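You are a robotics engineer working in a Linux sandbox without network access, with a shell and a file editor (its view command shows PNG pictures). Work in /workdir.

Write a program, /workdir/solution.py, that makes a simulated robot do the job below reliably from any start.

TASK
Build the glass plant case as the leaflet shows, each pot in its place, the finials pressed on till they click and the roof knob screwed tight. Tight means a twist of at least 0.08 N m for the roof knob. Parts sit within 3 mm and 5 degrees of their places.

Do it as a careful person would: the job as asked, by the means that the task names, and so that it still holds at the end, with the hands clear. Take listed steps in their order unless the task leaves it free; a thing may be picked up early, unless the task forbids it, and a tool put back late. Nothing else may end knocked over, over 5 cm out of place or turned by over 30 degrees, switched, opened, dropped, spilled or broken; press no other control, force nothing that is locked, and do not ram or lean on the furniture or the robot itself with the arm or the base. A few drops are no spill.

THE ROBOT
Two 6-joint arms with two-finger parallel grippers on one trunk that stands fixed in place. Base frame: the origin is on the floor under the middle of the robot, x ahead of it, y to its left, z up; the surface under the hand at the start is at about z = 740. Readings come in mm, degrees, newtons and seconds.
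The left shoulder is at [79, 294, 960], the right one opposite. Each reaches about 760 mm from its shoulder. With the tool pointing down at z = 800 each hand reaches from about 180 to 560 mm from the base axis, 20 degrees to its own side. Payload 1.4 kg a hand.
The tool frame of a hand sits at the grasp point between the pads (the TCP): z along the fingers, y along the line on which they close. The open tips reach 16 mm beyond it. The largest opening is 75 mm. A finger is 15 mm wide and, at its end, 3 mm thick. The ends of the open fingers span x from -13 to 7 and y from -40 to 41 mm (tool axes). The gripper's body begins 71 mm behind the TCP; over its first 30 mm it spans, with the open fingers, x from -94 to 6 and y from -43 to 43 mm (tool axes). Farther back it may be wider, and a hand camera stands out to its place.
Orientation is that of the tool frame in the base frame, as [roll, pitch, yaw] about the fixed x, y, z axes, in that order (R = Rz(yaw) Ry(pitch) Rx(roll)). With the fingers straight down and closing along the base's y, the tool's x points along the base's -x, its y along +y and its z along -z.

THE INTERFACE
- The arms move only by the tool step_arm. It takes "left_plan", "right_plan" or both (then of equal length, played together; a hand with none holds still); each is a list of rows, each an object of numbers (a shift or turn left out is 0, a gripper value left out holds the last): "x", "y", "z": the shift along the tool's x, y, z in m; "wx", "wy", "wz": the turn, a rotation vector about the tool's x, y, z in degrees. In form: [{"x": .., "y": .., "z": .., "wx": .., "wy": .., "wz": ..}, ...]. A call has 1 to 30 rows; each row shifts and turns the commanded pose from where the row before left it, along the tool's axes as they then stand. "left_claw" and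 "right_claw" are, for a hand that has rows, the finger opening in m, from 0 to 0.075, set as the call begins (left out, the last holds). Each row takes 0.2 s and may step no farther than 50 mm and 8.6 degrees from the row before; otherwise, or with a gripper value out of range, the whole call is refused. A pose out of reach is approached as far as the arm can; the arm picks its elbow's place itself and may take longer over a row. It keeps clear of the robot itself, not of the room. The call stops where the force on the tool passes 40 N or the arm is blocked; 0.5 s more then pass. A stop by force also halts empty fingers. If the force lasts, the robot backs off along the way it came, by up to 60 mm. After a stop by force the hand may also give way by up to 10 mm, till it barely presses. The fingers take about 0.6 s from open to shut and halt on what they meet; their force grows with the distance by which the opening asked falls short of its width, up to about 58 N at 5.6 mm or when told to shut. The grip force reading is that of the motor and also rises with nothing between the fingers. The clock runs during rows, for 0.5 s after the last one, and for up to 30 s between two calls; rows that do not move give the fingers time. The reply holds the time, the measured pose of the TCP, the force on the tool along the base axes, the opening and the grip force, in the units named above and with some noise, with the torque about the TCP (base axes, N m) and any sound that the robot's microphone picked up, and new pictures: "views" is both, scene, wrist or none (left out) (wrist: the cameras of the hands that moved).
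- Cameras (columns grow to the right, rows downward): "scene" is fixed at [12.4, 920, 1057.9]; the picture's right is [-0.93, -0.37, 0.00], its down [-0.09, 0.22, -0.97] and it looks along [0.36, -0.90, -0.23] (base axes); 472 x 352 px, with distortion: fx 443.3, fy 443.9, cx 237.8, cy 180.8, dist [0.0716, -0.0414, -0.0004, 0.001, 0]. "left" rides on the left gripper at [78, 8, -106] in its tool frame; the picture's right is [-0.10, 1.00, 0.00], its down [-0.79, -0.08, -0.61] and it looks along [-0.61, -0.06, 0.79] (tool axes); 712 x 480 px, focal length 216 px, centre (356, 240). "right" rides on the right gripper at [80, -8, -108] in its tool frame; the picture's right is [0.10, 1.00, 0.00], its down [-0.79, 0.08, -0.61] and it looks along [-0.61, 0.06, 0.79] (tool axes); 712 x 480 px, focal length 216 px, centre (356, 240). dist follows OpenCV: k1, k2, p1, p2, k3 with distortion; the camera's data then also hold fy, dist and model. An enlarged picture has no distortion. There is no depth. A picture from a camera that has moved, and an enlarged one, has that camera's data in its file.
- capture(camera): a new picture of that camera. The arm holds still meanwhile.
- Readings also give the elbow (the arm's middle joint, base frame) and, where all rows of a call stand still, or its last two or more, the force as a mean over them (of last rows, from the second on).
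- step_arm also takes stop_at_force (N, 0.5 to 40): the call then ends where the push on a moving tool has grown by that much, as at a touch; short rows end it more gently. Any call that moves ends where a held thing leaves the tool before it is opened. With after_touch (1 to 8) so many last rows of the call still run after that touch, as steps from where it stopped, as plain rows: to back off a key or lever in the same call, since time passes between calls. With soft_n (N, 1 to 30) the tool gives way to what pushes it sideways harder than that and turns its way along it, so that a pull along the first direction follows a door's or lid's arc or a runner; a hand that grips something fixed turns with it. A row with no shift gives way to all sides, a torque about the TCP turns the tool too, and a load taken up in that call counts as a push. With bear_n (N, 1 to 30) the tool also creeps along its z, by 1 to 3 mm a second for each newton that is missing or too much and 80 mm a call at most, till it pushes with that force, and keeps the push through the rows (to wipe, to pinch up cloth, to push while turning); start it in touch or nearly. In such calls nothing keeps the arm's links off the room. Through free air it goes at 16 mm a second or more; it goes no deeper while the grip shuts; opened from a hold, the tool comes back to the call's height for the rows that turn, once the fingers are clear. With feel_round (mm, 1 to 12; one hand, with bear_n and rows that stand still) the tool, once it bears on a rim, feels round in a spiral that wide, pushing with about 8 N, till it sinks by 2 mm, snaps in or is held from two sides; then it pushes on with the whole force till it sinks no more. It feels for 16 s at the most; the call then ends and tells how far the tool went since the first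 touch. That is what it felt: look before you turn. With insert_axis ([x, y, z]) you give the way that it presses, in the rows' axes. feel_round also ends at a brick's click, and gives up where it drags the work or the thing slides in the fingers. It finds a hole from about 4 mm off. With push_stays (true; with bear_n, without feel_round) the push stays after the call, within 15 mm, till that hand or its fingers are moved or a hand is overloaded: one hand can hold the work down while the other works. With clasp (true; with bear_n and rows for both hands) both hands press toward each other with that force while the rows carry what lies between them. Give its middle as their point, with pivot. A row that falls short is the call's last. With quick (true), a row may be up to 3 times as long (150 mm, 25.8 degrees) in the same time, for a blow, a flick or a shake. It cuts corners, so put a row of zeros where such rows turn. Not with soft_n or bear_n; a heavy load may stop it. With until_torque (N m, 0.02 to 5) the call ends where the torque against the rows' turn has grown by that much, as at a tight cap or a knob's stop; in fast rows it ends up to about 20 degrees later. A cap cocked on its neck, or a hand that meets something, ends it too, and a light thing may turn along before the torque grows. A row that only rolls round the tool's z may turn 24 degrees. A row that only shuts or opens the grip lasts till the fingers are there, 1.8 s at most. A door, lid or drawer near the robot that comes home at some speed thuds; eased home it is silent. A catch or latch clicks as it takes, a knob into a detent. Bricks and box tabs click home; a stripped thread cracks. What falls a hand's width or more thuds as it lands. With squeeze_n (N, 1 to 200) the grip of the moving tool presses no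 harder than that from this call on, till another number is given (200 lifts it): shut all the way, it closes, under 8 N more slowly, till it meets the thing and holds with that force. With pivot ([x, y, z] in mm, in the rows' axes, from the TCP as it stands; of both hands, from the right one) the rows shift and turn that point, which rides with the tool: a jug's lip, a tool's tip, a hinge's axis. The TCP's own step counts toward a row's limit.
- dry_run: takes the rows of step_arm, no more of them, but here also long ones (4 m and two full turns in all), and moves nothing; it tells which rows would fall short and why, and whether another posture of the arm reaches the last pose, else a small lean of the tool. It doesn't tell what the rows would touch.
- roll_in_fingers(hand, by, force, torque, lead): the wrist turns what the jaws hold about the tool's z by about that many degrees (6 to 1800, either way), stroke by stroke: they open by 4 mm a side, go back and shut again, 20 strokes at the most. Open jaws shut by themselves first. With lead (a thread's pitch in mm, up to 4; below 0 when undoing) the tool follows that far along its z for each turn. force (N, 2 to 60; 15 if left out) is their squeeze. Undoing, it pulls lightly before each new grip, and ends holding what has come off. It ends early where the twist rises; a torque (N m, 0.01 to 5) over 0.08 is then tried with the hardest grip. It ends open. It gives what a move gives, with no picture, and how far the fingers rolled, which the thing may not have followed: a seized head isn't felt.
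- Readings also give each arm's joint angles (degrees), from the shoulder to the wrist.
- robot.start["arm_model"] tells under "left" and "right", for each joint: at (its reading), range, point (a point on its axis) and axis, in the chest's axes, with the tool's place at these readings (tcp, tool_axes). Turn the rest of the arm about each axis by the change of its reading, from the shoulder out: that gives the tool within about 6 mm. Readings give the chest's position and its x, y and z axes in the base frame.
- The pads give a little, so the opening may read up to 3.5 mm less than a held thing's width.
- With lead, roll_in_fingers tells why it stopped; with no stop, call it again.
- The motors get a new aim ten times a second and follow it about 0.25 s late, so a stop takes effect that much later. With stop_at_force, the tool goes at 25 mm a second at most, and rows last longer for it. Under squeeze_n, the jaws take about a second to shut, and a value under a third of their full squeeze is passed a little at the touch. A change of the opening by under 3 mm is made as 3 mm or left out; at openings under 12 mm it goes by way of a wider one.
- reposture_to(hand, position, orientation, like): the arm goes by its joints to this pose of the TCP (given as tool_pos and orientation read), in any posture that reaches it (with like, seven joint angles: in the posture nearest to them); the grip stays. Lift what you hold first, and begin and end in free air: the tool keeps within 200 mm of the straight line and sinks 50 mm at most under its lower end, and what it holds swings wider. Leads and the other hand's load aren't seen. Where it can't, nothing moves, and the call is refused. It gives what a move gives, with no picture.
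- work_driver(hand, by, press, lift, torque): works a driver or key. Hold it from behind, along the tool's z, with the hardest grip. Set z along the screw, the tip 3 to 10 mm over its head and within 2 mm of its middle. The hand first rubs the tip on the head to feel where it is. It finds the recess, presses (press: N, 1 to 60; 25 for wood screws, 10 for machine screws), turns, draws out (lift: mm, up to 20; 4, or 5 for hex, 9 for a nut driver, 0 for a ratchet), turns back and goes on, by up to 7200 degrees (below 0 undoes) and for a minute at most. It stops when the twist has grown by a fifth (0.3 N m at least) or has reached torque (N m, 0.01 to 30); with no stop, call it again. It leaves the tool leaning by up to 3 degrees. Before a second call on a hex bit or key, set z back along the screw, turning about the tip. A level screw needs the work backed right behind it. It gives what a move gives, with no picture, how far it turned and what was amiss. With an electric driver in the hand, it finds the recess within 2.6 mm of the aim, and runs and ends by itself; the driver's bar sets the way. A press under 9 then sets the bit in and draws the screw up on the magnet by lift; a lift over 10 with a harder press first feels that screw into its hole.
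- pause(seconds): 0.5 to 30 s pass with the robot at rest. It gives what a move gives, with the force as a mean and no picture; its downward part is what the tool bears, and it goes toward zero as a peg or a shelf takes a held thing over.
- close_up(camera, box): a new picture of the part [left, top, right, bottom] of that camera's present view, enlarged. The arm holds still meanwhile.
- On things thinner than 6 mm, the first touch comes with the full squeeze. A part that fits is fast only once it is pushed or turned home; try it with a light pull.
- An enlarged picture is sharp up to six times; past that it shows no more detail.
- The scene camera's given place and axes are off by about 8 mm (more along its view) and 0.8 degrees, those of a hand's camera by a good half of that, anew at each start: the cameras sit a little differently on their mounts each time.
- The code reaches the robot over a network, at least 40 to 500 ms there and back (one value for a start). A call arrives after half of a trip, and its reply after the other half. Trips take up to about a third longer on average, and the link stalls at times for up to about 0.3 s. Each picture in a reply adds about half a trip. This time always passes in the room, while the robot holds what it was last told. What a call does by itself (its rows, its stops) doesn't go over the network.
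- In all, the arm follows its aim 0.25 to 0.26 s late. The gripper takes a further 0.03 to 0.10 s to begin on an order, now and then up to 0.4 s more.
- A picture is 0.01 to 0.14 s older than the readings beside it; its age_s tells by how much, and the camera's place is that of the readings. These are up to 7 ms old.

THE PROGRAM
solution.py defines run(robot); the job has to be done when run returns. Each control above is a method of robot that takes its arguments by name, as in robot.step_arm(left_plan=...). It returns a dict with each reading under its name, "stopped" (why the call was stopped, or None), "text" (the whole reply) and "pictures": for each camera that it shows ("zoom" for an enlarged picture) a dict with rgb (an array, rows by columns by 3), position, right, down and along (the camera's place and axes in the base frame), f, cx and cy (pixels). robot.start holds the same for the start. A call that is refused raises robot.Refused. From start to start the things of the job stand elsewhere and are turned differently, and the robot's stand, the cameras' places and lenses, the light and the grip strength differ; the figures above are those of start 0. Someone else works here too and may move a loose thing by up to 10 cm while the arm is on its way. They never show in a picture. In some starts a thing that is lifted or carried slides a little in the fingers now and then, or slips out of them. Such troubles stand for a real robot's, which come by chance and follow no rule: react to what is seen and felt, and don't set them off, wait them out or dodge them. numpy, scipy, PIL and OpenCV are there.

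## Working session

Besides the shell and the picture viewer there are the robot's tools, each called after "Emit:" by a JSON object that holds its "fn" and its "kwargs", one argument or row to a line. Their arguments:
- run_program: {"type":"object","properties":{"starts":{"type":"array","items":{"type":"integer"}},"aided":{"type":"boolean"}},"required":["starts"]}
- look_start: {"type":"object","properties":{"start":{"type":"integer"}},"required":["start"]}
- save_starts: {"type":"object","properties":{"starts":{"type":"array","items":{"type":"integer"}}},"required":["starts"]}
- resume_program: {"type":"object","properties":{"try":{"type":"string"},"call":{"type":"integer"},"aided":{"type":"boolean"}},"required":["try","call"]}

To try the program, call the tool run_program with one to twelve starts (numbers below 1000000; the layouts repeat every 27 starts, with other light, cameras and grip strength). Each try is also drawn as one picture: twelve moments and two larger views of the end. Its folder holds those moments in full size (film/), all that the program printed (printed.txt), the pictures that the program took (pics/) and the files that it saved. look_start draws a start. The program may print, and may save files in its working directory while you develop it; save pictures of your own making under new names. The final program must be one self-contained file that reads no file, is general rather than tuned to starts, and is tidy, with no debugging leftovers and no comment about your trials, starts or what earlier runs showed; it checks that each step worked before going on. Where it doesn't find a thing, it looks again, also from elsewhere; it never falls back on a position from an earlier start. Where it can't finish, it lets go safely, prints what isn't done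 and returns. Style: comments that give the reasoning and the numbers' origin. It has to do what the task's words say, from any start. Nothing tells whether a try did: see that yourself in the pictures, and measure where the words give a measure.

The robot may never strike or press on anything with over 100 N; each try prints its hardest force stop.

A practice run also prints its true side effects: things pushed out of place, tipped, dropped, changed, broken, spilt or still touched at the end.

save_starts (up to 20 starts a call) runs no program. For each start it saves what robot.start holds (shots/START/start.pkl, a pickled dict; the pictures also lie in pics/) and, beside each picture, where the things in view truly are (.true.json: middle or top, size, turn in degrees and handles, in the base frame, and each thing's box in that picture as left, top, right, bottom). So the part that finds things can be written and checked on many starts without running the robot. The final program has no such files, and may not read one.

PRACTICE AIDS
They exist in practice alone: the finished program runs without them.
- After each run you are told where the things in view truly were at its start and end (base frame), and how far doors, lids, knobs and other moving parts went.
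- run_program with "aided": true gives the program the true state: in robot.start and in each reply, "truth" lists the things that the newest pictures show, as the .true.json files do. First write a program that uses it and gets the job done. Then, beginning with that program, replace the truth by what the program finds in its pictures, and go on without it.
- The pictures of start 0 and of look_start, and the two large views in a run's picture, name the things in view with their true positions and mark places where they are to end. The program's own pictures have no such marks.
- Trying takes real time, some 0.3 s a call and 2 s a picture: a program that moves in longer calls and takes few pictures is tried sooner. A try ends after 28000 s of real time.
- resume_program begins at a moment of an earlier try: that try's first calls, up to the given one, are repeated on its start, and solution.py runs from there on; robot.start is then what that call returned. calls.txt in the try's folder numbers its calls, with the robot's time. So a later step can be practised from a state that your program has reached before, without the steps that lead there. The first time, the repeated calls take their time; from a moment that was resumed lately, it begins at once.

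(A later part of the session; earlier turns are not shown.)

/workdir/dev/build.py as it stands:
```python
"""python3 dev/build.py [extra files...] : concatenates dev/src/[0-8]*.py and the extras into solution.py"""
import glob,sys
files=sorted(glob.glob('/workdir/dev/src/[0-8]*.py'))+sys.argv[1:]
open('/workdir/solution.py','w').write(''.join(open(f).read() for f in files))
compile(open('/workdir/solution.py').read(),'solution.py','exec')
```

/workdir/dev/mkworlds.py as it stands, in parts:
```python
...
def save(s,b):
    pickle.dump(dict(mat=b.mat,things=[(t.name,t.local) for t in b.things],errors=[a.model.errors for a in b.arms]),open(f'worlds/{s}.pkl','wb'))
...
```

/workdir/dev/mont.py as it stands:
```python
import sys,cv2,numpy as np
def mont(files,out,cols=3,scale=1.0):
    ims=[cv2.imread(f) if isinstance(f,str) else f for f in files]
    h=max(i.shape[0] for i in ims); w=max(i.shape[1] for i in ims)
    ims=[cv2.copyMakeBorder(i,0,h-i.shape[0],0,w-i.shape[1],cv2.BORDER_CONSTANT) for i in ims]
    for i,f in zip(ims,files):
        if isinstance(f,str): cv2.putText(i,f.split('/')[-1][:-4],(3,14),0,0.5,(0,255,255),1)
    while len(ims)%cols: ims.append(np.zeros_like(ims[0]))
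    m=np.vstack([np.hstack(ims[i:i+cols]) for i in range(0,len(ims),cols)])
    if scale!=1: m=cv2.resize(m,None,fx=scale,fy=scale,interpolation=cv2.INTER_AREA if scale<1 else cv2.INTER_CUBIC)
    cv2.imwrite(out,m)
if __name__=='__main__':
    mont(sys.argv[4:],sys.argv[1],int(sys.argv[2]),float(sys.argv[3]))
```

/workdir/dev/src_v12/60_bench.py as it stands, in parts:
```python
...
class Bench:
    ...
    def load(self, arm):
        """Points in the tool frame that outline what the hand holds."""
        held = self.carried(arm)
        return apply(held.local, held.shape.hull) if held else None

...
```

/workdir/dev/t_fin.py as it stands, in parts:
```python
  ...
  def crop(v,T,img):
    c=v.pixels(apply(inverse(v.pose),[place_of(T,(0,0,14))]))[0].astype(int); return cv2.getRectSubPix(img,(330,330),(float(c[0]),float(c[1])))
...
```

```bash
cd /workdir; cat dev/src/50_arm.py; cat dev/src/35_kinds.py
```

```text
# ---------------------------------------------------------------------------------------------
# Moving and looking with one arm
# ---------------------------------------------------------------------------------------------

class Trouble(Exception):
    """A step did not work out."""


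def camera_pose(picture):
    T = shift(*picture["position"])
    axes = np.array([picture["right"], picture["down"], picture["along"]]).T
    T[:3, :3] = Rotation.from_matrix(axes).as_matrix()
    return T


class Arm:
    """Poses given to and by this class are true poses; joint angles are readings."""

    def __init__(self, robot, hand):
        self.robot, self.hand = robot, hand
        self.side = 1 if hand == "left" else -1
        self.kin = Kinematics(robot.start["arm_model"][hand], np.array(robot.start["chest position"]))
        self.held_width = 0.0  # what the fingers read when they closed on their load
        self.clicked = False
        self.note(robot.start)
        mount = inverse(self.kin.forward(self.q)) @ camera_pose(robot.start["pictures"][hand])
        self.model = ArmModel(self.kin, mount)
        self.aim = self.kin.forward(self.q)  # the commanded pose, in the readings' terms
        self.sag = np.zeros(3)  # how far off its command the tool last came to rest in free air
        self.parked = False

    def note(self, reply):
        read = shift(*reply[self.hand + "_tool_pos"])
        read[:3, :3] = Rotation.from_euler("xyz", reply[self.hand + "_orientation"], degrees=True).as_matrix()
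        self.q = self.kin.joints_for(read)
        self.width = reply[self.hand + "_width"]
        self.force = np.array(reply[self.hand + "_ft_force"])
        self.twist = reply[self.hand + "_ft_torque"][2]
        self.clicked |= any(sound in reply["text"] for sound in ("snap", "click"))
        self.reply = reply

    def resync(self):
        """After the robot has changed the command by itself, that is taken to be where the tool is."""
        self.aim = self.kin.forward(self.q)

    @property
    def slipped(self):
        return self.width < max(self.held_width - 5, self.held_width / 2)

    @property
    def pose(self):
        return self.model.true_pose(self.q)

    def joints_for(self, T):
        return self.model.joints_for(T)

    def play(self, rows, opening=None, **options):
        """Sends rows of (shift in mm, turn in degrees). Says whether the robot stopped them."""
        keys = ("x", "y", "z", "wx", "wy", "wz")
        plan = [dict(zip(keys, map(float, np.multiply(row, [1e-3] * 3 + [1] * 3)))) for row in rows]
        if opening is not None:
            options[self.hand + "_claw"] = float(np.clip(opening, 0, 75)) / 1000
        for first in range(0, len(plan), 30):
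            try:
                self.note(self.robot.step_arm(**{self.hand + "_plan": plan[first:first + 30]}, **options))
            except self.robot.Refused as refusal:
                self.resync()
                raise Trouble("a move of the %s arm was refused (%s)" % (self.hand, refusal)) from refusal
            if self.reply["stopped"] or "out of reach" in self.reply["text"]:  # either ends the call
                self.resync()
                break
        else:
            self.aim = functools.reduce(np.matmul, from_vector(rows), self.aim)
        if self.slipped:
            raise Trouble("the %s hand lost its load" % self.hand)
        return bool(self.reply["stopped"])

    def follow(self, postures, stride=40.0, wait=0, **options):
        """Passes through these postures, at up to `stride` mm a row, easing in and out, after
        `wait` rows at rest."""
        corners = np.vstack([self.kin.joints_for(self.aim), postures])
        fine = np.vstack([np.linspace(a, b, 12, endpoint=False) for a, b in zip(corners, corners[1:])]
                         + [corners[-1:]])
        poses = self.kin.forward(fine)
        distance, angle = gap(poses[:-1], poses[1:])
        way = np.r_[0, np.cumsum(np.maximum(distance, 5.5 * angle))] / stride
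        count = int(np.ceil(way[-1] + 1.0)) if way[-1] > 0.3 else 1
        speeds = np.minimum(np.minimum(np.arange(count), np.arange(count)[::-1]) / 2 + 0.5, 1)
        marks = np.r_[0, np.cumsum(speeds)] / speeds.sum() * way[-1]
        poses = self.kin.forward(np.transpose([np.interp(marks, way, joint) for joint in fine.T]))
        rows = np.pad(to_vector(inverse(poses[:-1]) @ poses[1:]), ((wait, 1), (0, 0)))
        return self.play(rows, **options)

    @property
    def aimed(self):
        """Where the tool would be if nothing held it back."""
        return self.model.true_pose(self.kin.joints_for(self.aim))

    @property
    def lag(self):
        """How far the tool is held above its command."""
        return self.pose[2, 3] - self.aimed[2, 3]

    def slide(self, *goals, stride=25.0, **options):
        """Moves the command straight to each goal in turn."""
        poses = [between(A, B, np.linspace(0, 1, 2 + int(gap(A, B)[0] / 12))[1:])
                 for A, B in zip((self.aimed, *goals), goals)]
        return self.follow(self.joints_for(np.concatenate(poses)), stride, **options)

    def nudge(self, goal, point, share, down=0.0):
        """Changes the command by a share of what the tool lacks to the goal, turning about a point
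        of the tool frame, and takes it `down` besides."""
        here = shift(*place_of(self.pose, point))
        miss = to_vector(inverse(here) @ goal @ inverse(self.pose) @ here)
        return self.slide(raised(here @ from_vector(share * miss) @ inverse(here) @ self.aimed, -down), stride=12)

    def settle(self, goal, points=((0, 0, 0),), within=0.6):
        """Brings some points of the tool frame to where they are at the goal. The joints stick and
        then slip by about a millimetre, so each correction takes only part of the miss."""
        free = self.force
        for _ in range(5):
            if norm((apply(goal, points) - apply(self.pose, points)) * [1, 1, 0.5], axis=1).max() < within:
                break
            before = self.aimed
            if self.nudge(goal, np.mean(points, 0), 0.7) or norm(self.force - free) > 13:
                self.slide(before)  # it has met something, and is not to lean on that
                break
        self.sag = np.clip((self.pose - self.aimed)[:3, 3], -3, 3)

    def set_fingers(self, opening, **options):
        self.play([np.zeros(6)], opening, **options)

    def picture(self, box):
        return self.robot.close_up(camera=self.hand, box=[float(side) for side in box])["pictures"]["zoom"]

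    def view(self, point=None, radius=0.0, box=None):
        """A new picture: whole, or enlarged to a box of pixels or to `radius` mm round a point."""
        whole = self.robot.start["pictures"][self.hand]
        size = np.array(whole["rgb"].shape[1::-1], float)
        if point is not None:
            seen = place_of(inverse(self.pose @ self.model.mount()), point)
            depth = max(seen[2], 30)
            half = size / 2 * np.clip(2 * radius * whole["f"] / depth / size[1], 1 / 6, 1)
            middle = np.clip(seen[:2] / depth * whole["f"] + size / 2, half, size - half)
            box = (*(middle - half), *(middle + half))
        picture = self.picture(box or (0, 0, *size))
        return View(picture, self.pose @ self.model.mount(), hand_solids(self.width) @ inverse(self.pose))


def pinches(point, below, tilts, headings=(0,)):
    """Tool poses that pinch a point, with the lowest corner of the fingertips `below` mm under it."""
    heading, tilt = combinations(headings, tilts)
    t = np.radians(tilt)
    return pointing(point, heading, tilt, back=15.5 - (below - 6.2 * np.abs(np.sin(t))) / np.cos(t))


class Kind:
    """How things of one shape are found and held.

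    fold:    how many times the shape repeats round its z
    width:   what is between the fingers
    back:    from how far off the fingers come, to start clear of it
    grips:   tool poses in its frame with which it can be set in its place
    rough:   further grips, only good for bringing it to a better spot or for turning it
    stances: how it may lie on the table, the usual way first
    """

    def __init__(self, shape, fold, width=0, back=0, grips=(), rough=(), stances=(np.eye(4),), brass=False):
        self.shape, self.fold, self.width, self.back = shape, fold, width, back
        self.spins = turn(Z_AXIS, np.arange(fold) * 360 / fold)
        self.exact = sum(map(len, grips))
        self.grips = np.concatenate([np.zeros((0, 4, 4)), *grips, *rough])
        self.openings = max(width, 6) + np.where(np.arange(len(self.grips)) < self.exact, 14, 28)
        slant = np.abs(self.grips[:, 2, 1])  # of the line on which the fingers close, to its z
        self.level, self.askew = slant < 0.25, (slant >= 0.25) & (slant < 0.85)
        self.stances, self.brass = stances, brass

    @property
    def sparse(self):
        """The same with fewer ways to hold it, for quick estimates."""
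        other = copy.copy(self)
        other.spins, other.grips = thinned(self.spins, 12), self.grips[:self.exact]
        other.level, other.askew = self.level[:self.exact], self.askew[:self.exact]
        return other


def lying(shape, height, lean=90):
    """The stance of a thing on its side, with its top towards +x and its origin at this height."""
    return shift(-shape.middle[2], 0, height) @ turn(Y_AXIS, lean)


def toppled_grips(stance, z, below, tilts=(-31, -15, 0, 20, 35, 46, 52), headings=(0, 180)):
    """Grips at a point of the axis of a thing that has fallen over. A hand that leans far towards
    its foot can stand it up; the others can lay it down in a better direction for that."""
    return inverse(stance) @ pinches(place_of(stance, (0, 0, z)), below, tilts, headings)


ASKEW = np.add.outer((0, 180), (0, 25, -25, 50, -50)).ravel()  # headings along a lying thing and askew to it


def finial_kind():
    """A finial lies on its side and ends upright, so the hand's two tilts add up to a right angle.
    It is held as deep as the mat and the frame allow, or the least slide would lose it."""
    shape = turned_shape([(7.3, 0), (7.3, 12.9), (4.5, 16), (6.4, 20.1), (6.2, 21.7), (1, 29)])
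    stance = lying(shape, 7.3)
    high, low, middle = apply(stance, [(0, 0, z) for z in (9.4, 8.6, 7)])  # on its collar
    grips = [pinches(high, 6.4, (-31,)), pinches(low, 6.4, (45, 50), (180,))]
    tilts = (-30, -15, 0, 20, 35, 46, 52)
    rough = [pinches(middle, 6.2, tilts, ASKEW)]
    # End on, the pads must cover its point with their lowest corner.
    rough += [turn(Z_AXIS, heading) @ shift(x=0.08 * np.array(tilts)) @ pinches((0, 0, 7.3), 6.2, tilts)
              for heading in (72, 90, 108, 252, 270, 288)]
    grips, rough = ([inverse(stance) @ grip for grip in some] for some in (grips, rough))
    grips.append(pinches((0, 0, 10), 6.5, (-15, 0, 15, 30)))
    return Kind(shape, 24, 14.6, 30, grips, rough, (stance, np.eye(4)), brass=True)


def pot_kind():
    shape = pot_shape()
    fallen = lying(shape, 13.5, 79.6)  # on its foot's edge and its rim's
    rough = [pinches((0, 0, 33.5), 8, (40, 48, 54, 59)), toppled_grips(fallen, 31, 10, headings=ASKEW)]
    return Kind(shape, 24, 38, 52, [pinches((0, 0, 33.5), 7, (-15, 0, 15, 30))], rough, (np.eye(4), fallen))


def post_kind():
    """With its camera over a post the hand could not see the post's foot, so it leans little that
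    way. One that has fallen is first stood up on the mat, where that needs no exact aim."""
    shape = post_shape()
    fallen = lying(shape, 8)
    rough = [toppled_grips(fallen, z, 5.5, (-31, -15, 0, 25, 46), ASKEW) for z in (35, 105)]
    return Kind(shape, 4, 16, 62, [pointing((0, 0, 112), 0, (-12, 0, 12, 24, 36, 46, 56))], rough, (np.eye(4), fallen))


def knob_kind():
    shape = turned_shape([(7, 0), (7, 9), (12.9, 13.3), (12.9, 22.4), (11.5, 24.5), (1, 29.3)])
    fallen = lying(shape, 12.9)
    rough = [pinches((0, 0, 18), 8, (0, 47, 52, 55)), toppled_grips(fallen, 17, 8, headings=range(0, 360, 15))]
    return Kind(shape, 24, 26, 32, [pinches((0, 0, 18), 8, (15, 30, 40))], rough, (np.eye(4), fallen), brass=True)


TILTS = (-30, -15, 0, 15, 30, 44)  # beyond these, the camera or the wrist would touch the table
PLINTH = Kind(plinth_shape(), 2, 26.9, 24,
              [pinches((x, 59.5, 17), 7, TILTS[1:5], (0, 180)) for x in range(-56, 57, 14)]
              + [pinches((84.5, y, 17), 7, TILTS[1:5], (90, 270)) for y in range(-32, 33, 16)])
GRID = Kind(grid_shape(), 2, 5.6, 30, [pinches((0, y, 27), 10, np.arange(-30, 46, 7.5), (90,)) for y in (0, -6)])
# A pane is held deep, since the arm can't point down far out when it is high up. At other tilts
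# than these, the fingers or the camera would meet a post.
LONG_PANE = Kind(pane_shape(75.5), 2, 3, 62, [pointing((-4, 0, 74), 0, (13, 19, 25, 30))])
SHORT_PANE = Kind(pane_shape(50.5), 2, 3, 62, [pointing((-4, 0, 74), 0, (23, 27))])
FRAME = Kind(frame_shape(), 2, 24.1, 22,
             [pinches((0, 55, 5), 3.5, TILTS, (0, 180)), pinches((80, 0, 5), 3.5, TILTS, (90, 270))])
ROOF = Kind(roof_shape(), 2, 20, 34, [pinches((0, 0, 56), 6, TILTS, (0, 90))],
            [pinches((0, 0, 56), 6, (52, 58, 63), (0, 45, 90, 135))])
FINIAL, KNOB, POT, POST = finial_kind(), knob_kind(), pot_kind(), post_kind()
STAND, RACK = Kind(stand_shape(), 2), Kind(rack_shape(), 1)
EASEL = Kind(easel_shape(), 1)

# Shares of red, green and blue in the pictures.
BRASS = (0.51, 0.37, 0.12)
POT_COLOURS = {"orange": (0.58, 0.28, 0.14), "blue": (0.19, 0.32, 0.49),
               "yellow": (0.50, 0.39, 0.11), "white": (0.35, 0.34, 0.31)}
```

```bash
cd /workdir/runs/068_start156; ls pics/*.png | sort -V | sed -n '1,400p' | awk -F/ '{print $2}' | tr '\n' ' ' | tail -c 1500; echo; grep -c close_up calls.txt; head -3 calls.txt; tail -2 calls.txt; grep close_up calls.txt | awk '{print $1}' | tr '\n' ' ' | tail -c 500
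```

```text
.png 334_zoom.png 337_zoom.png 338_zoom.png 345_zoom.png 347_zoom.png 349_zoom.png 357_zoom.png 360_zoom.png 361_zoom.png 373_zoom.png 376_zoom.png 379_zoom.png 387_zoom.png 389_zoom.png 390_zoom.png 407_zoom.png 409_zoom.png 411_zoom.png 419_zoom.png 421_zoom.png 440_zoom.png 442_zoom.png 444_zoom.png 451_zoom.png 453_zoom.png 454_zoom.png 473_zoom.png 476_zoom.png 478_zoom.png 488_zoom.png 490_zoom.png 492_zoom.png 499_zoom.png 502_zoom.png 503_zoom.png 525_zoom.png 529_zoom.png 531_zoom.png 537_zoom.png 538_zoom.png 539_zoom.png 540_zoom.png 551_zoom.png 553_zoom.png 555_zoom.png 572_zoom.png 573_zoom.png 575_zoom.png 576_zoom.png 589_zoom.png 604_zoom.png 622_zoom.png 624_zoom.png 630_zoom.png 636_zoom.png 638_zoom.png 643_zoom.png 644_zoom.png 658_zoom.png 680_zoom.png 701_zoom.png 703_zoom.png 708_zoom.png 709_zoom.png 711_zoom.png 712_zoom.png 714_zoom.png 716_zoom.png 717_zoom.png 720_zoom.png 722_zoom.png 723_zoom.png 725_zoom.png 727_zoom.png 728_zoom.png 730_zoom.png 732_zoom.png 733_zoom.png 735_zoom.png 737_zoom.png 745_zoom.png 747_zoom.png 759_zoom.png 760_zoom.png 762_zoom.png 763_zoom.png 765_zoom.png 766_zoom.png 778_zoom.png 792_zoom.png 794_zoom.png 796_zoom.png 802_zoom.png 809_zoom.png 811_zoom.png 818_zoom.png 819_zoom.png 828_zoom.png 839_zoom.png 841_zoom.png 847_zoom.png 848_zoom.png 849_zoom.png 850_zoom.png 860_zoom.png 864_zoom.png 866_zoom.png 872_zoom.png 873_zoom.png 882_zoom.png 883_zoom.png 888_zoom.png 894_zoom.png 896_zoom.png 898_zoom.png 
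199
1 1.2 s step_arm
2 1.4 s close_up
3 2.8 s step_arm
892 1532.8 s step_arm
893 1536.5 s step_arm
257 259 266 268 269 277 278 287 289 291 296 298 299 306 308 310 318 320 321 333 336 338 346 348 349 365 367 369 377 379 397 399 401 407 409 410 429 431 433 443 445 447 454 456 457 479 482 484 490 491 492 493 504 506 508 524 525 527 528 540 555 572 574 580 586 588 593 594 607 629 649 651 656 657 659 660 662 664 665 667 669 670 672 674 675 677 679 680 682 684 691 693 705 706 708 709 711 712 724 737 739 741 747 754 756 763 764 772 783 785 791 792 793 794 804 807 809 815 816 825 826 831 837 839 841 
```

```bash
cd /workdir/dev; R=../runs/068_start156; python3 mont.py /tmp/m.png 3 0.75 $R/pics/{589,604,643,658,680,708}_zoom.png; ls $R/film; sed -n '536,650p' $R/calls.txt | awk '{printf "%s:%s:%s ", $1,$2,substr($4,1,1)}'
```

```text
00_0s.png
01_40s.png
02_92s.png
03_176s.png
04_246s.png
05_387s.png
06_535s.png
07_815s.png
08_953s.png
09_1115s.png
10_1374s.png
11_1537s.png
536:847.9:s 537:850.2:s 538:855.2:s 539:858.7:s 540:858.9:c 541:860.5:s 542:861.6:s 543:862.7:s 544:864.0:s 545:865.3:s 546:866.5:s 547:867.8:s 548:869.1:s 549:870.4:s 550:871.7:s 551:873.0:s 552:874.2:s 553:876.7:s 554:878.6:s 555:878.8:c 556:880.4:s 557:881.5:s 558:882.8:s 559:884.0:s 560:885.3:s 561:886.6:s 562:887.9:s 563:889.2:s 564:890.5:s 565:891.8:s 566:893.0:s 567:894.3:s 568:895.8:s 569:897.9:s 570:902.4:s 571:905.1:s 572:905.3:c 573:907.0:s 574:907.2:c 575:908.8:s 576:910.1:s 577:911.7:s 578:913.4:s 579:916.0:s 580:916.2:c 581:917.7:s 582:919.0:s 583:920.1:s 584:922.4:s 585:926.0:s 586:926.2:c 587:928.1:s 588:928.2:c 589:929.9:s 590:931.0:s 591:932.6:s 592:938.8:s 593:939.0:c 594:939.3:c 595:941.3:s 596:942.4:s 597:943.5:s 598:944.5:s 599:945.6:s 600:946.9:s 601:948.2:s 602:949.5:s 603:950.6:s 604:952.9:s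 605:957.3:s 606:961.2:s 607:961.4:c 608:962.8:s 609:963.9:s 610:965.4:s 611:966.5:s 612:967.5:s 613:968.8:s 614:970.1:s 615:971.4:s 616:972.7:s 617:974.0:s 618:975.3:s 619:976.6:s 620:977.8:s 621:979.1:s 622:980.4:s 623:981.7:s 624:983.0:s 625:984.5:s 626:987.8:s 627:991.8:s 628:996.1:s 629:996.3:c 630:998.0:s 631:999.1:s 632:1000.2:s 633:1001.5:s 634:1002.8:s 635:1004.0:s 636:1005.3:s 637:1006.6:s 638:1007.9:s 639:1009.2:s 640:1010.5:s 641:1011.8:s 642:1013.0:s 643:1014.3:s 644:1015.6:s 645:1016.9:s 646:1018.6:s 647:1021.7:s 648:1025.8:s 649:1026.0:c 650:1028.5:s 
```

View /tmp/m.png

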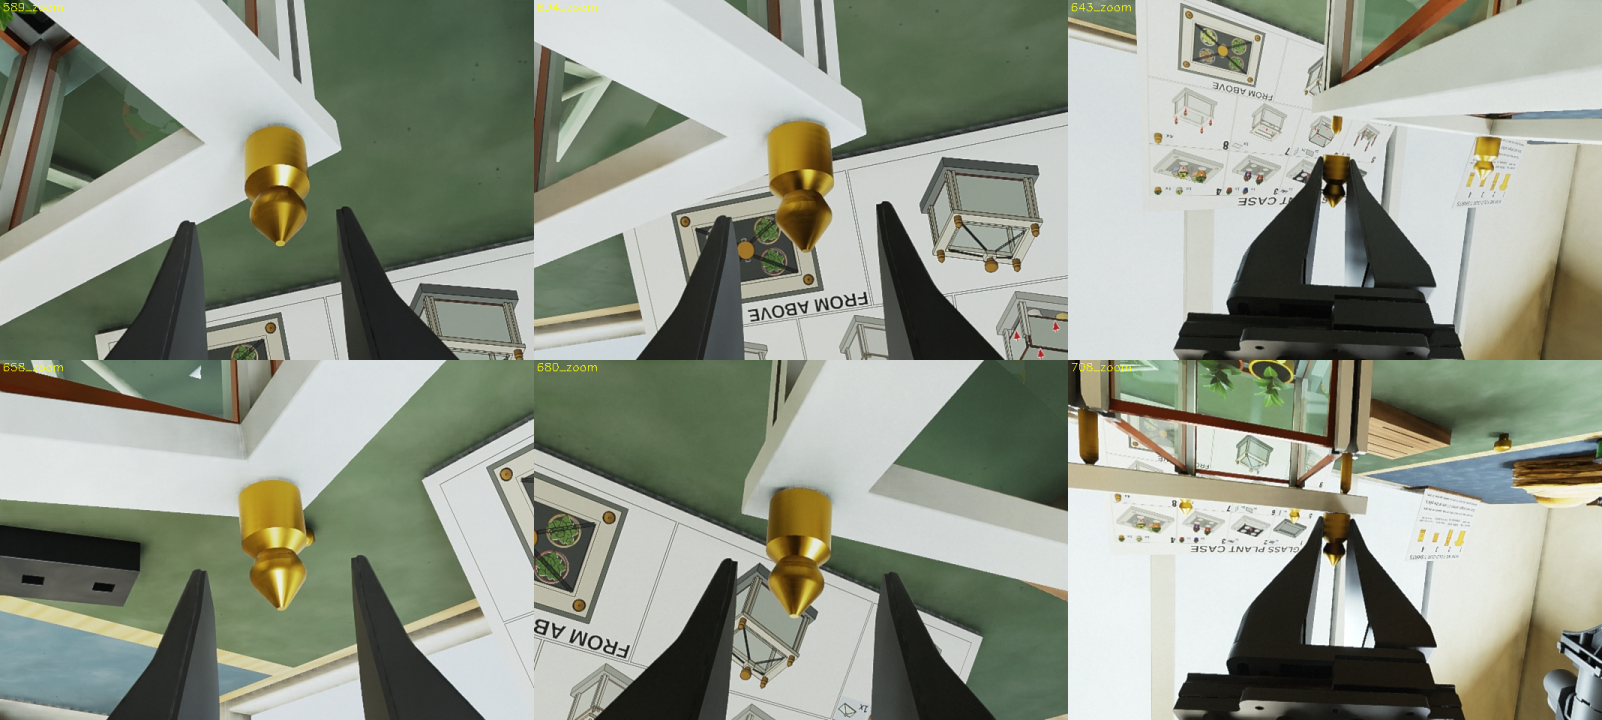

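```bash
cd /workdir/dev; R=../runs/068_start156; python3 -c "
from PIL import Image
for f in ['08_953s','09_1115s']:
    print(Image.open('$R/film/'+f+'.png').size)
"; python3 mont.py /tmp/m.png 2 1.0 $R/film/08_953s.png $R/film/09_1115s.png $R/pics/701_zoom.png $R/pics/680_zoom.png; sed -n 1,80p src/30_parts.py | grep -n -A14 "def frame_shape"; grep -n -A16 "def frame_shape" src/30_parts.py; grep -n -A14 "def post_shape" src/30_parts.py; grep -n "pins" src/*.py
```

```text
(640, 400)
(640, 400)
103:def frame_shape():
104-    edges = slab_edges(92, 67, 0, 10) + [rectangle(67.9, 42.9, 10), rectangle(67.9, 42.9, 0, 8)]
105-    return Shape(edges + [circle(3.5, 10, 12, x, y) for x, y in SOCKETS],
106-                 walls(92, 67, 67.9, 42.9, 0, 10))
107-
108-
109-def roof_shape():
110-    edges = [rectangle(72, 47, 10, 7), rectangle(72, 47, 7, 12), rectangle(63, 38, 10),
111-             rectangle(10, 10, 62.5, 2), uprights(9.8, 9.8, 49, 62.5, 2), circle(2.05, 70.2, 16)]
112-    rim, hub = walls(72, 47, 63, 38, 7, 10), block(9.8, 9.8, 45, 62.5)
113-    ribs = [((60.4 * a, 38.2 * b, 14.5), (13 * a, 11.8 * b, 44.5)) for a, b in CORNERS]
114-    slopes = np.array([[38, 0, 56, -3120], [-38, 0, 56, -3120], [0, 38, 31, -1890], [0, -38, 31, -1890],
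115-                       [0, 0, -1, 0], [0, 0, 1, -47], [1, 0, 0, -72], [-1, 0, 0, -72],
116-                       [0, 1, 0, -47], [0, -1, 0, -47]], float)
117-    glass = solid(slopes / norm(slopes[:, :3], axis=1, keepdims=True))
118-    return Shape(edges, [block(72, 47, 7, 10), glass, hub, block(3, 3, 62, 70)],
119-                 Turned([(2.8, 62.5), (2.8, 68.9), (2.05, 70.2), (0, 70.2)]),
76:def post_shape():
77-    edges = [uprights(8, 8, 17, 127), uprights(6, 6, 2, 17, 3), rectangle(6, 6, 0, 3)]
78-    opaque = [block(4, 4, 17, 127), block(6, 6, 0, 17), cone(2.95, 127, 2.95, 145)]
79-    for a, b in CORNERS:
80-        edges += [line((8 * a, 1.95 * b, 17), (8 * a, 1.95 * b, 120), 8),
81-                  line((1.95 * a, 8 * b, 17), (1.95 * a, 8 * b, 120), 8),
82-                  rectangle(2.3, 2.3, 127, 1.5, 5.7 * a, 5.7 * b),
83-                  line((8 * a, 1.95 * b, 17), (8 * a, 8 * b, 17), 1.5),
84-                  line((1.95 * a, 8 * b, 17), (8 * a, 8 * b, 17), 1.5)]
85-        opaque += [box(1.95 * a, 8 * a, 1.95 * b, 8 * b, 17, 120),
86-                   box(3.4 * a, 8 * a, 3.4 * b, 8 * b, 120, 127)]
87-    return Shape(edges, [block(8, 8, 0, 127), block(3, 3, 127, 148)],
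88-                 Turned([(2.95, 127), (2.95, 145), (1.2, 148), (0, 148)]), opaque)
89-
90-
src/35_kinds.py:23:        self.spins = turn(Z_AXIS, np.arange(fold) * 360 / fold)
src/35_kinds.py:35:        other.spins, other.grips = thinned(self.spins, 12), self.grips[:self.exact]
src/70_plan.py:54:        # A pane has to pass the posts' pins, which end 131 mm above the plinth's top.
src/70_plan.py:58:        self.pins = [Seat(shift(x, y, 144), plinth, 11, home=6, guides=(FRAME, POST)) for x, y in SOCKETS]
src/70_plan.py:72:        spins = kind.spins if upright else kind.spins[:1]
src/70_plan.py:74:        tools = poses[:, None, None] @ spins[:, None] @ kind.grips[usable]
src/70_plan.py:76:        costs = np.full((len(poses), 2, len(spins), len(usable)), np.inf)
src/70_plan.py:138:                costs = costs + 0.15 * sum(np.isinf(np.roll(costs, spins, 1)) for spins in range(1, 11))
src/70_plan.py:181:        return Leg(self.arms[arm], kind.spins[first] @ kind.grips[grip], kind.openings[grip], seat,
src/70_plan.py:182:                   kind.spins[last] @ inverse(kind.spins[first]), (arm, first, grip))
src/70_plan.py:217:        return costs.min(), Leg(self.arms[arm], kind.spins[spin] @ kind.grips[grip], kind.openings[grip], Seat(goal))
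src/70_plan.py:274:        jobs = [(POST, self.sockets), *self.grooves.items(), (FINIAL, self.pins)]
src/70_plan.py:301:        holds = (PLINTH.spins[:, None] @ PLINTH.grips).reshape(-1, 4, 4)
src/75_hands.py:51:            thing.put(min(thing.pose @ thing.kind.spins, key=lambda pose: gap(pose, before)[1]))
src/75_hands.py:329:        if seat.base and seat not in (*self.pins, self.seats[KNOB]):  # those are yet to be made fast
src/80_job.py:216:        finial, pin = self.fit_next(self.finials, self.pins)
```

View /tmp/m.png

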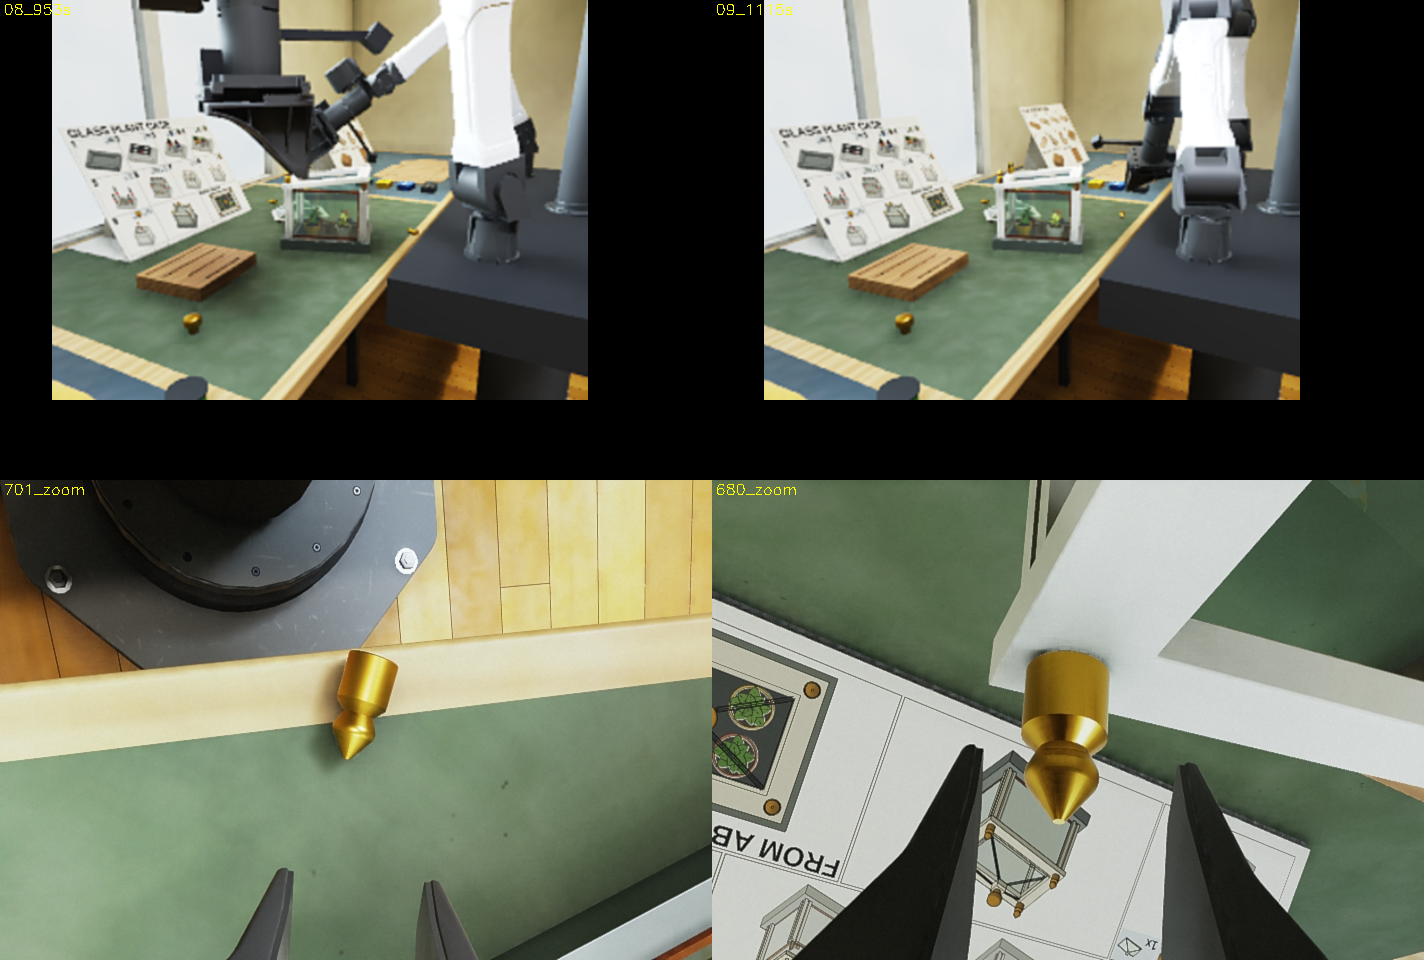

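```bash
cd /workdir/dev; R=../runs/068_start156; python3 - <<E
from PIL import Image
for f in ['07_815s','08_953s']:
    im=Image.open('$R/film/'+f+'.png').crop((230,130,408,250)).resize((712,480),Image.LANCZOS); im.save('/tmp/'+f+'.png')
E
python3 mont.py /tmp/m.png 3 0.75 /tmp/07_815s.png /tmp/08_953s.png $R/pics/{551,572,573,575,576,643,644}_zoom.png; sed -n '488,536p' $R/calls.txt | awk '{printf "%s:%s:%s ", $1,$2,substr($4,1,1)}'
```

```text
488:782.5:s 489:788.1:s 490:788.2:c 491:788.6:c 492:788.9:c 493:789.2:c 494:790.6:s 495:791.9:s 496:793.0:s 497:794.1:s 498:795.4:s 499:796.7:s 500:798.0:s 501:799.2:s 502:800.3:s 503:803.0:s 504:803.2:c 505:808.0:s 506:808.2:c 507:810.1:s 508:810.3:c 509:811.6:s 510:812.9:s 511:814.1:s 512:815.4:s 513:816.7:s 514:817.8:s 515:819.5:s 516:820.8:s 517:822.1:s 518:823.1:s 519:824.2:s 520:825.3:s 521:826.4:s 522:828.1:s 523:834.5:s 524:834.7:c 525:835.0:c 526:837.0:s 527:837.1:c 528:837.5:c 529:839.4:s 530:840.6:s 531:841.7:s 532:842.7:s 533:844.0:s 534:845.3:s 535:846.6:s 536:847.9:s 
```

View /tmp/m.png

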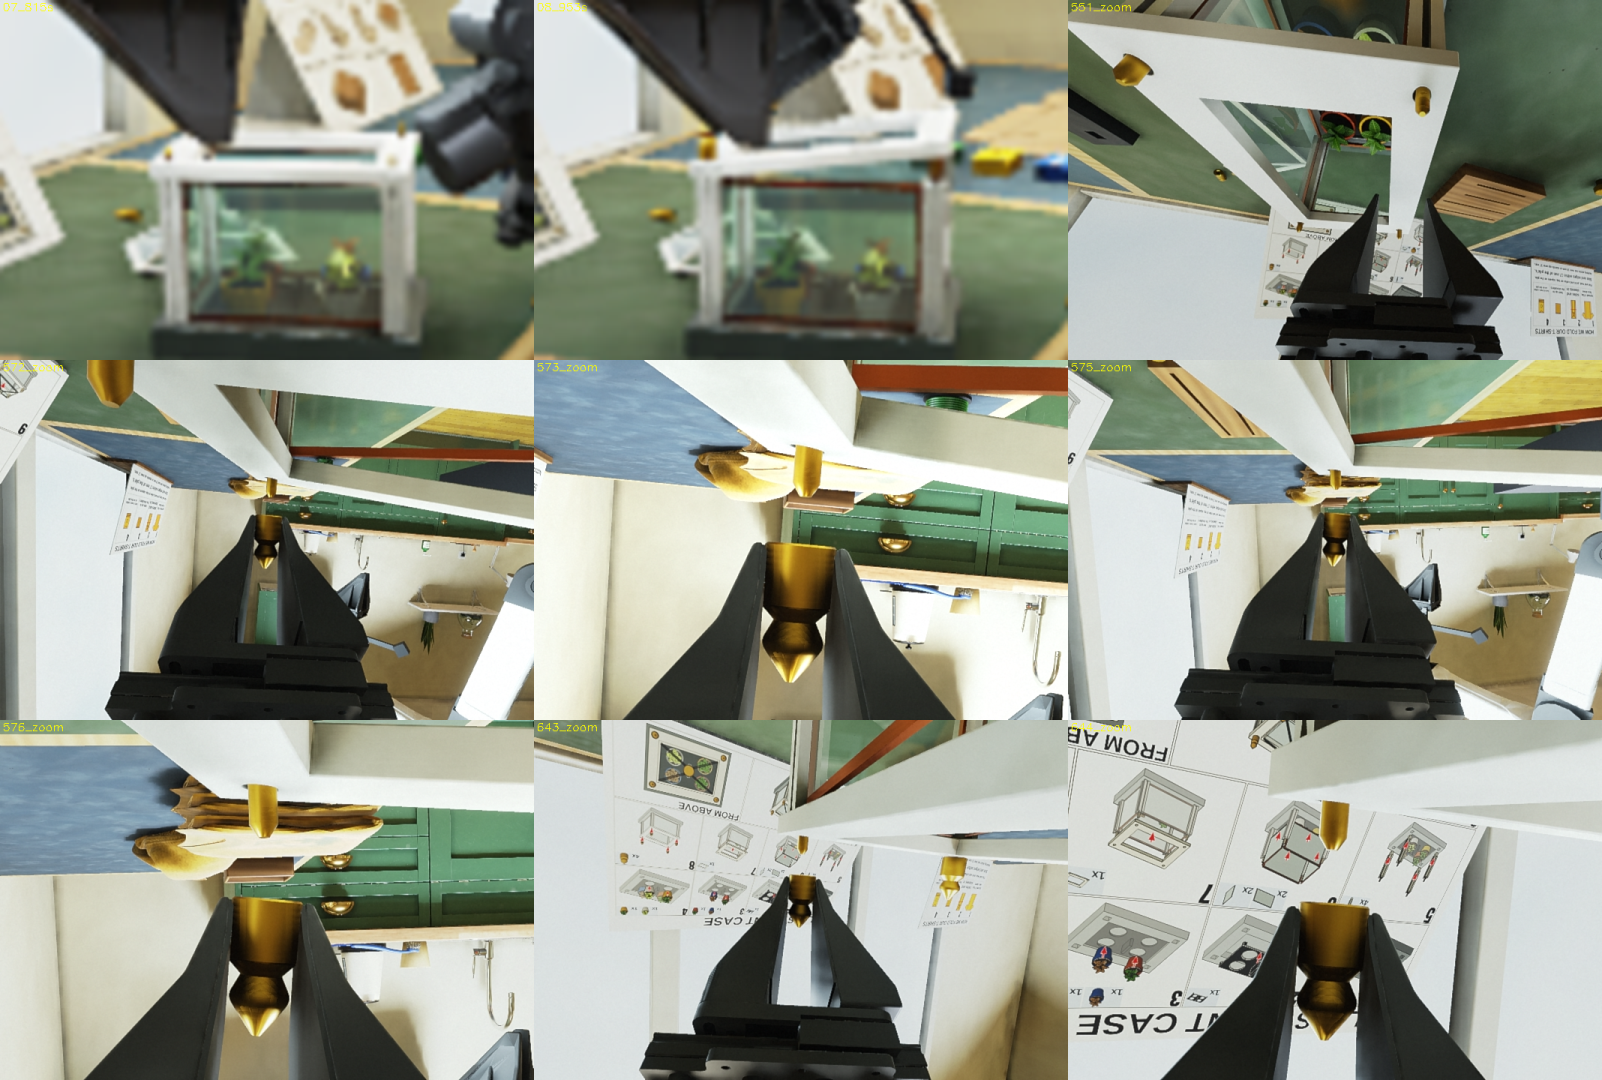

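```bash
cd /workdir/dev; R=../runs/068_start156; python3 mont.py /tmp/m.png 3 0.75 $R/pics/{604,622,624,630,636,638}_zoom.png; for n in 576 589 604 622 624 630 636 638 643; do python3 - <<E
import json
d=json.load(open('$R/pics/${n}_zoom.json'))
print($n, {k:(v if not isinstance(v,list) else [round(x,2) for x in v]) for k,v in d.items() if k in('position','along','camera','of','name')})
E
done; cat $R/pics/622_zoom.json | head -c 600
```

```text
576 {'position': [504.2, -1.2, 918.7], 'along': [-0.13, 0.99, 0.1]}
589 {'position': [369.6, 160.1, 1016.7], 'along': [0.8, -0.23, -0.56]}
604 {'position': [343.2, 165.8, 985.1], 'along': [0.91, -0.25, -0.32]}
622 {'position': [269.6, -406.8, 973.6], 'along': [0.59, 0.23, -0.78]}
624 {'position': [270.4, -407.0, 891.7], 'along': [0.58, 0.25, -0.78]}
630 {'position': [309.9, -231.1, 873.5], 'along': [0.58, 0.27, -0.77]}
636 {'position': [319.0, -243.2, 973.1], 'along': [0.39, -0.11, -0.91]}
638 {'position': [364.5, -201.0, 913.6], 'along': [0.09, -0.12, -0.99]}
643 {'position': [400.4, -54.0, 912.4], 'along': [0.8, 0.59, 0.15]}
{"position": [269.6, -406.8, 973.6], "right": [-0.3769, 0.9262, -0.0118], "down": [0.7159, 0.2994, 0.6308], "along": [0.5878, 0.2293, -0.7759], "f": 789.4, "cx": 359.5, "cy": 507.0, "age_s": 0.042}
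```

View /tmp/m.png

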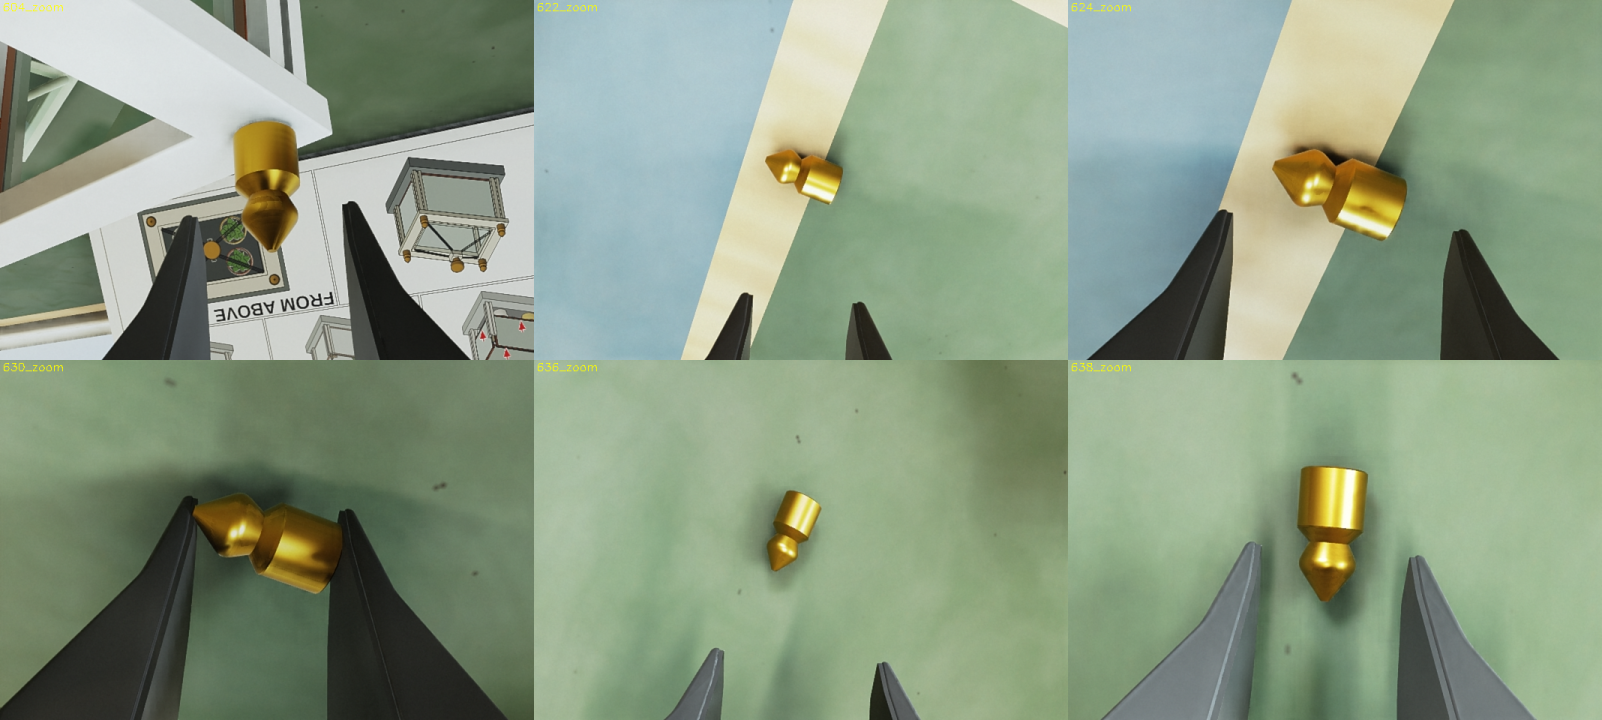

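```bash
cd /workdir; cat dev/tr.sh; ls runs | awk -F_ '{print $1}' | uniq -c | tail -22 | tr '\n' ' '; echo; grep -c "press_on" runs/06*/trace.txt runs/05[5-9]*/trace.txt 2>/dev/null | grep -v ":0" | head -40; sed -n 1,60p dev/cfg.py; ls dev
```

```text
#!/bin/bash
# tr.sh RUN [from-step] [to-step]: short trace
f=$(ls -d /workdir/runs/$1*)/trace.txt
awk -v a=${2:-0} -v b=${3:-99} '/ STEP /{s=$4} s>=a&&s<=b' $f | grep -v '   fit#' | awk '/judge/{if(j++>0)next} !/judge/{j=0} {print}' | grep -v '  look ' | cut -c1-${W:-150} | sed 's/  */ /g'
      1 046       2 047       1 048       1 049       1 050       1 051       2 052       6 053       1 054       1 055       1 056       1 057       1 058      12 059       1 060       1 061       1 062       3 063       8 064       4 065       8 066       8 068 
"""python3 dev/cfg.py key=value ... : writes cfg.json and builds the dev program. ck=RUN:STEP resumes"""
import sys,json,subprocess,pickle,glob
c={}
for a in sys.argv[1:]:
    k,v=a.split('=')
    if k=='ck':
        r,s=v.split(':'); d=glob.glob(f'/workdir/runs/{r}*')[0]; v=f'{d}/ck{int(s):02d}.pkl'; print('try',d.split('/')[-1],'call',pickle.load(open(v,'rb'))['calls'])
    c[k]=int(v) if v.isdigit() else v
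json.dump(c,open('/workdir/dev/cfg.json','w')); subprocess.run(['python3','/workdir/dev/build.py','/workdir/dev/xdev.py'],check=True)
a_.py
allmock.sh
base.py
build.py
cal.pkl
calls.py
cfg.json
cfg.py
e1.py
e2.py
edit.py
err3.pkl
exp1.py
exp2.py
exp3.py
fit0.py
held.py
lastpics.sh
layouts.py
lib.py
m_cal.py
m_cal2.py
m_finger.py
m_parts.py
m_plat.py
m_plinth.py
m_small.py
meas.py
mkworlds.py
mock.py
mont.py
ortho.py
parts0.py
py
shapefit.py
showlog.py
src
src_v1
src_v10
src_v11
src_v12
src_v2
src_v3
src_v4
src_v5
src_v6
src_v7
src_v8
src_v9
strokes.py
sum.sh
t1.py
t2.py
t_a.py
t_b2.py
t_brass.py
t_cal.py
t_cal2.py
t_det.py
t_det2.py
t_fin.py
t_first.py
t_fit.py
t_fit2.py
t_fp.py
t_fp2.py
t_hang.py
t_hang2.py
t_hold.py
t_kin.py
t_knobseat.py
t_kp.py
t_lift.py
t_low.py
t_low2.py
t_mem.py
t_moved.py
t_pot.py
t_rack.py
t_rake.py
t_route.py
t_run.py
t_self.py
t_site.py
t_stroke.py
t_sur.py
t_w.py
tr.sh
worlds
x1.py
x2.py
x3.py
x_drop.py
x_err.py
x_post.py
xcommon.py
xdev.py
```

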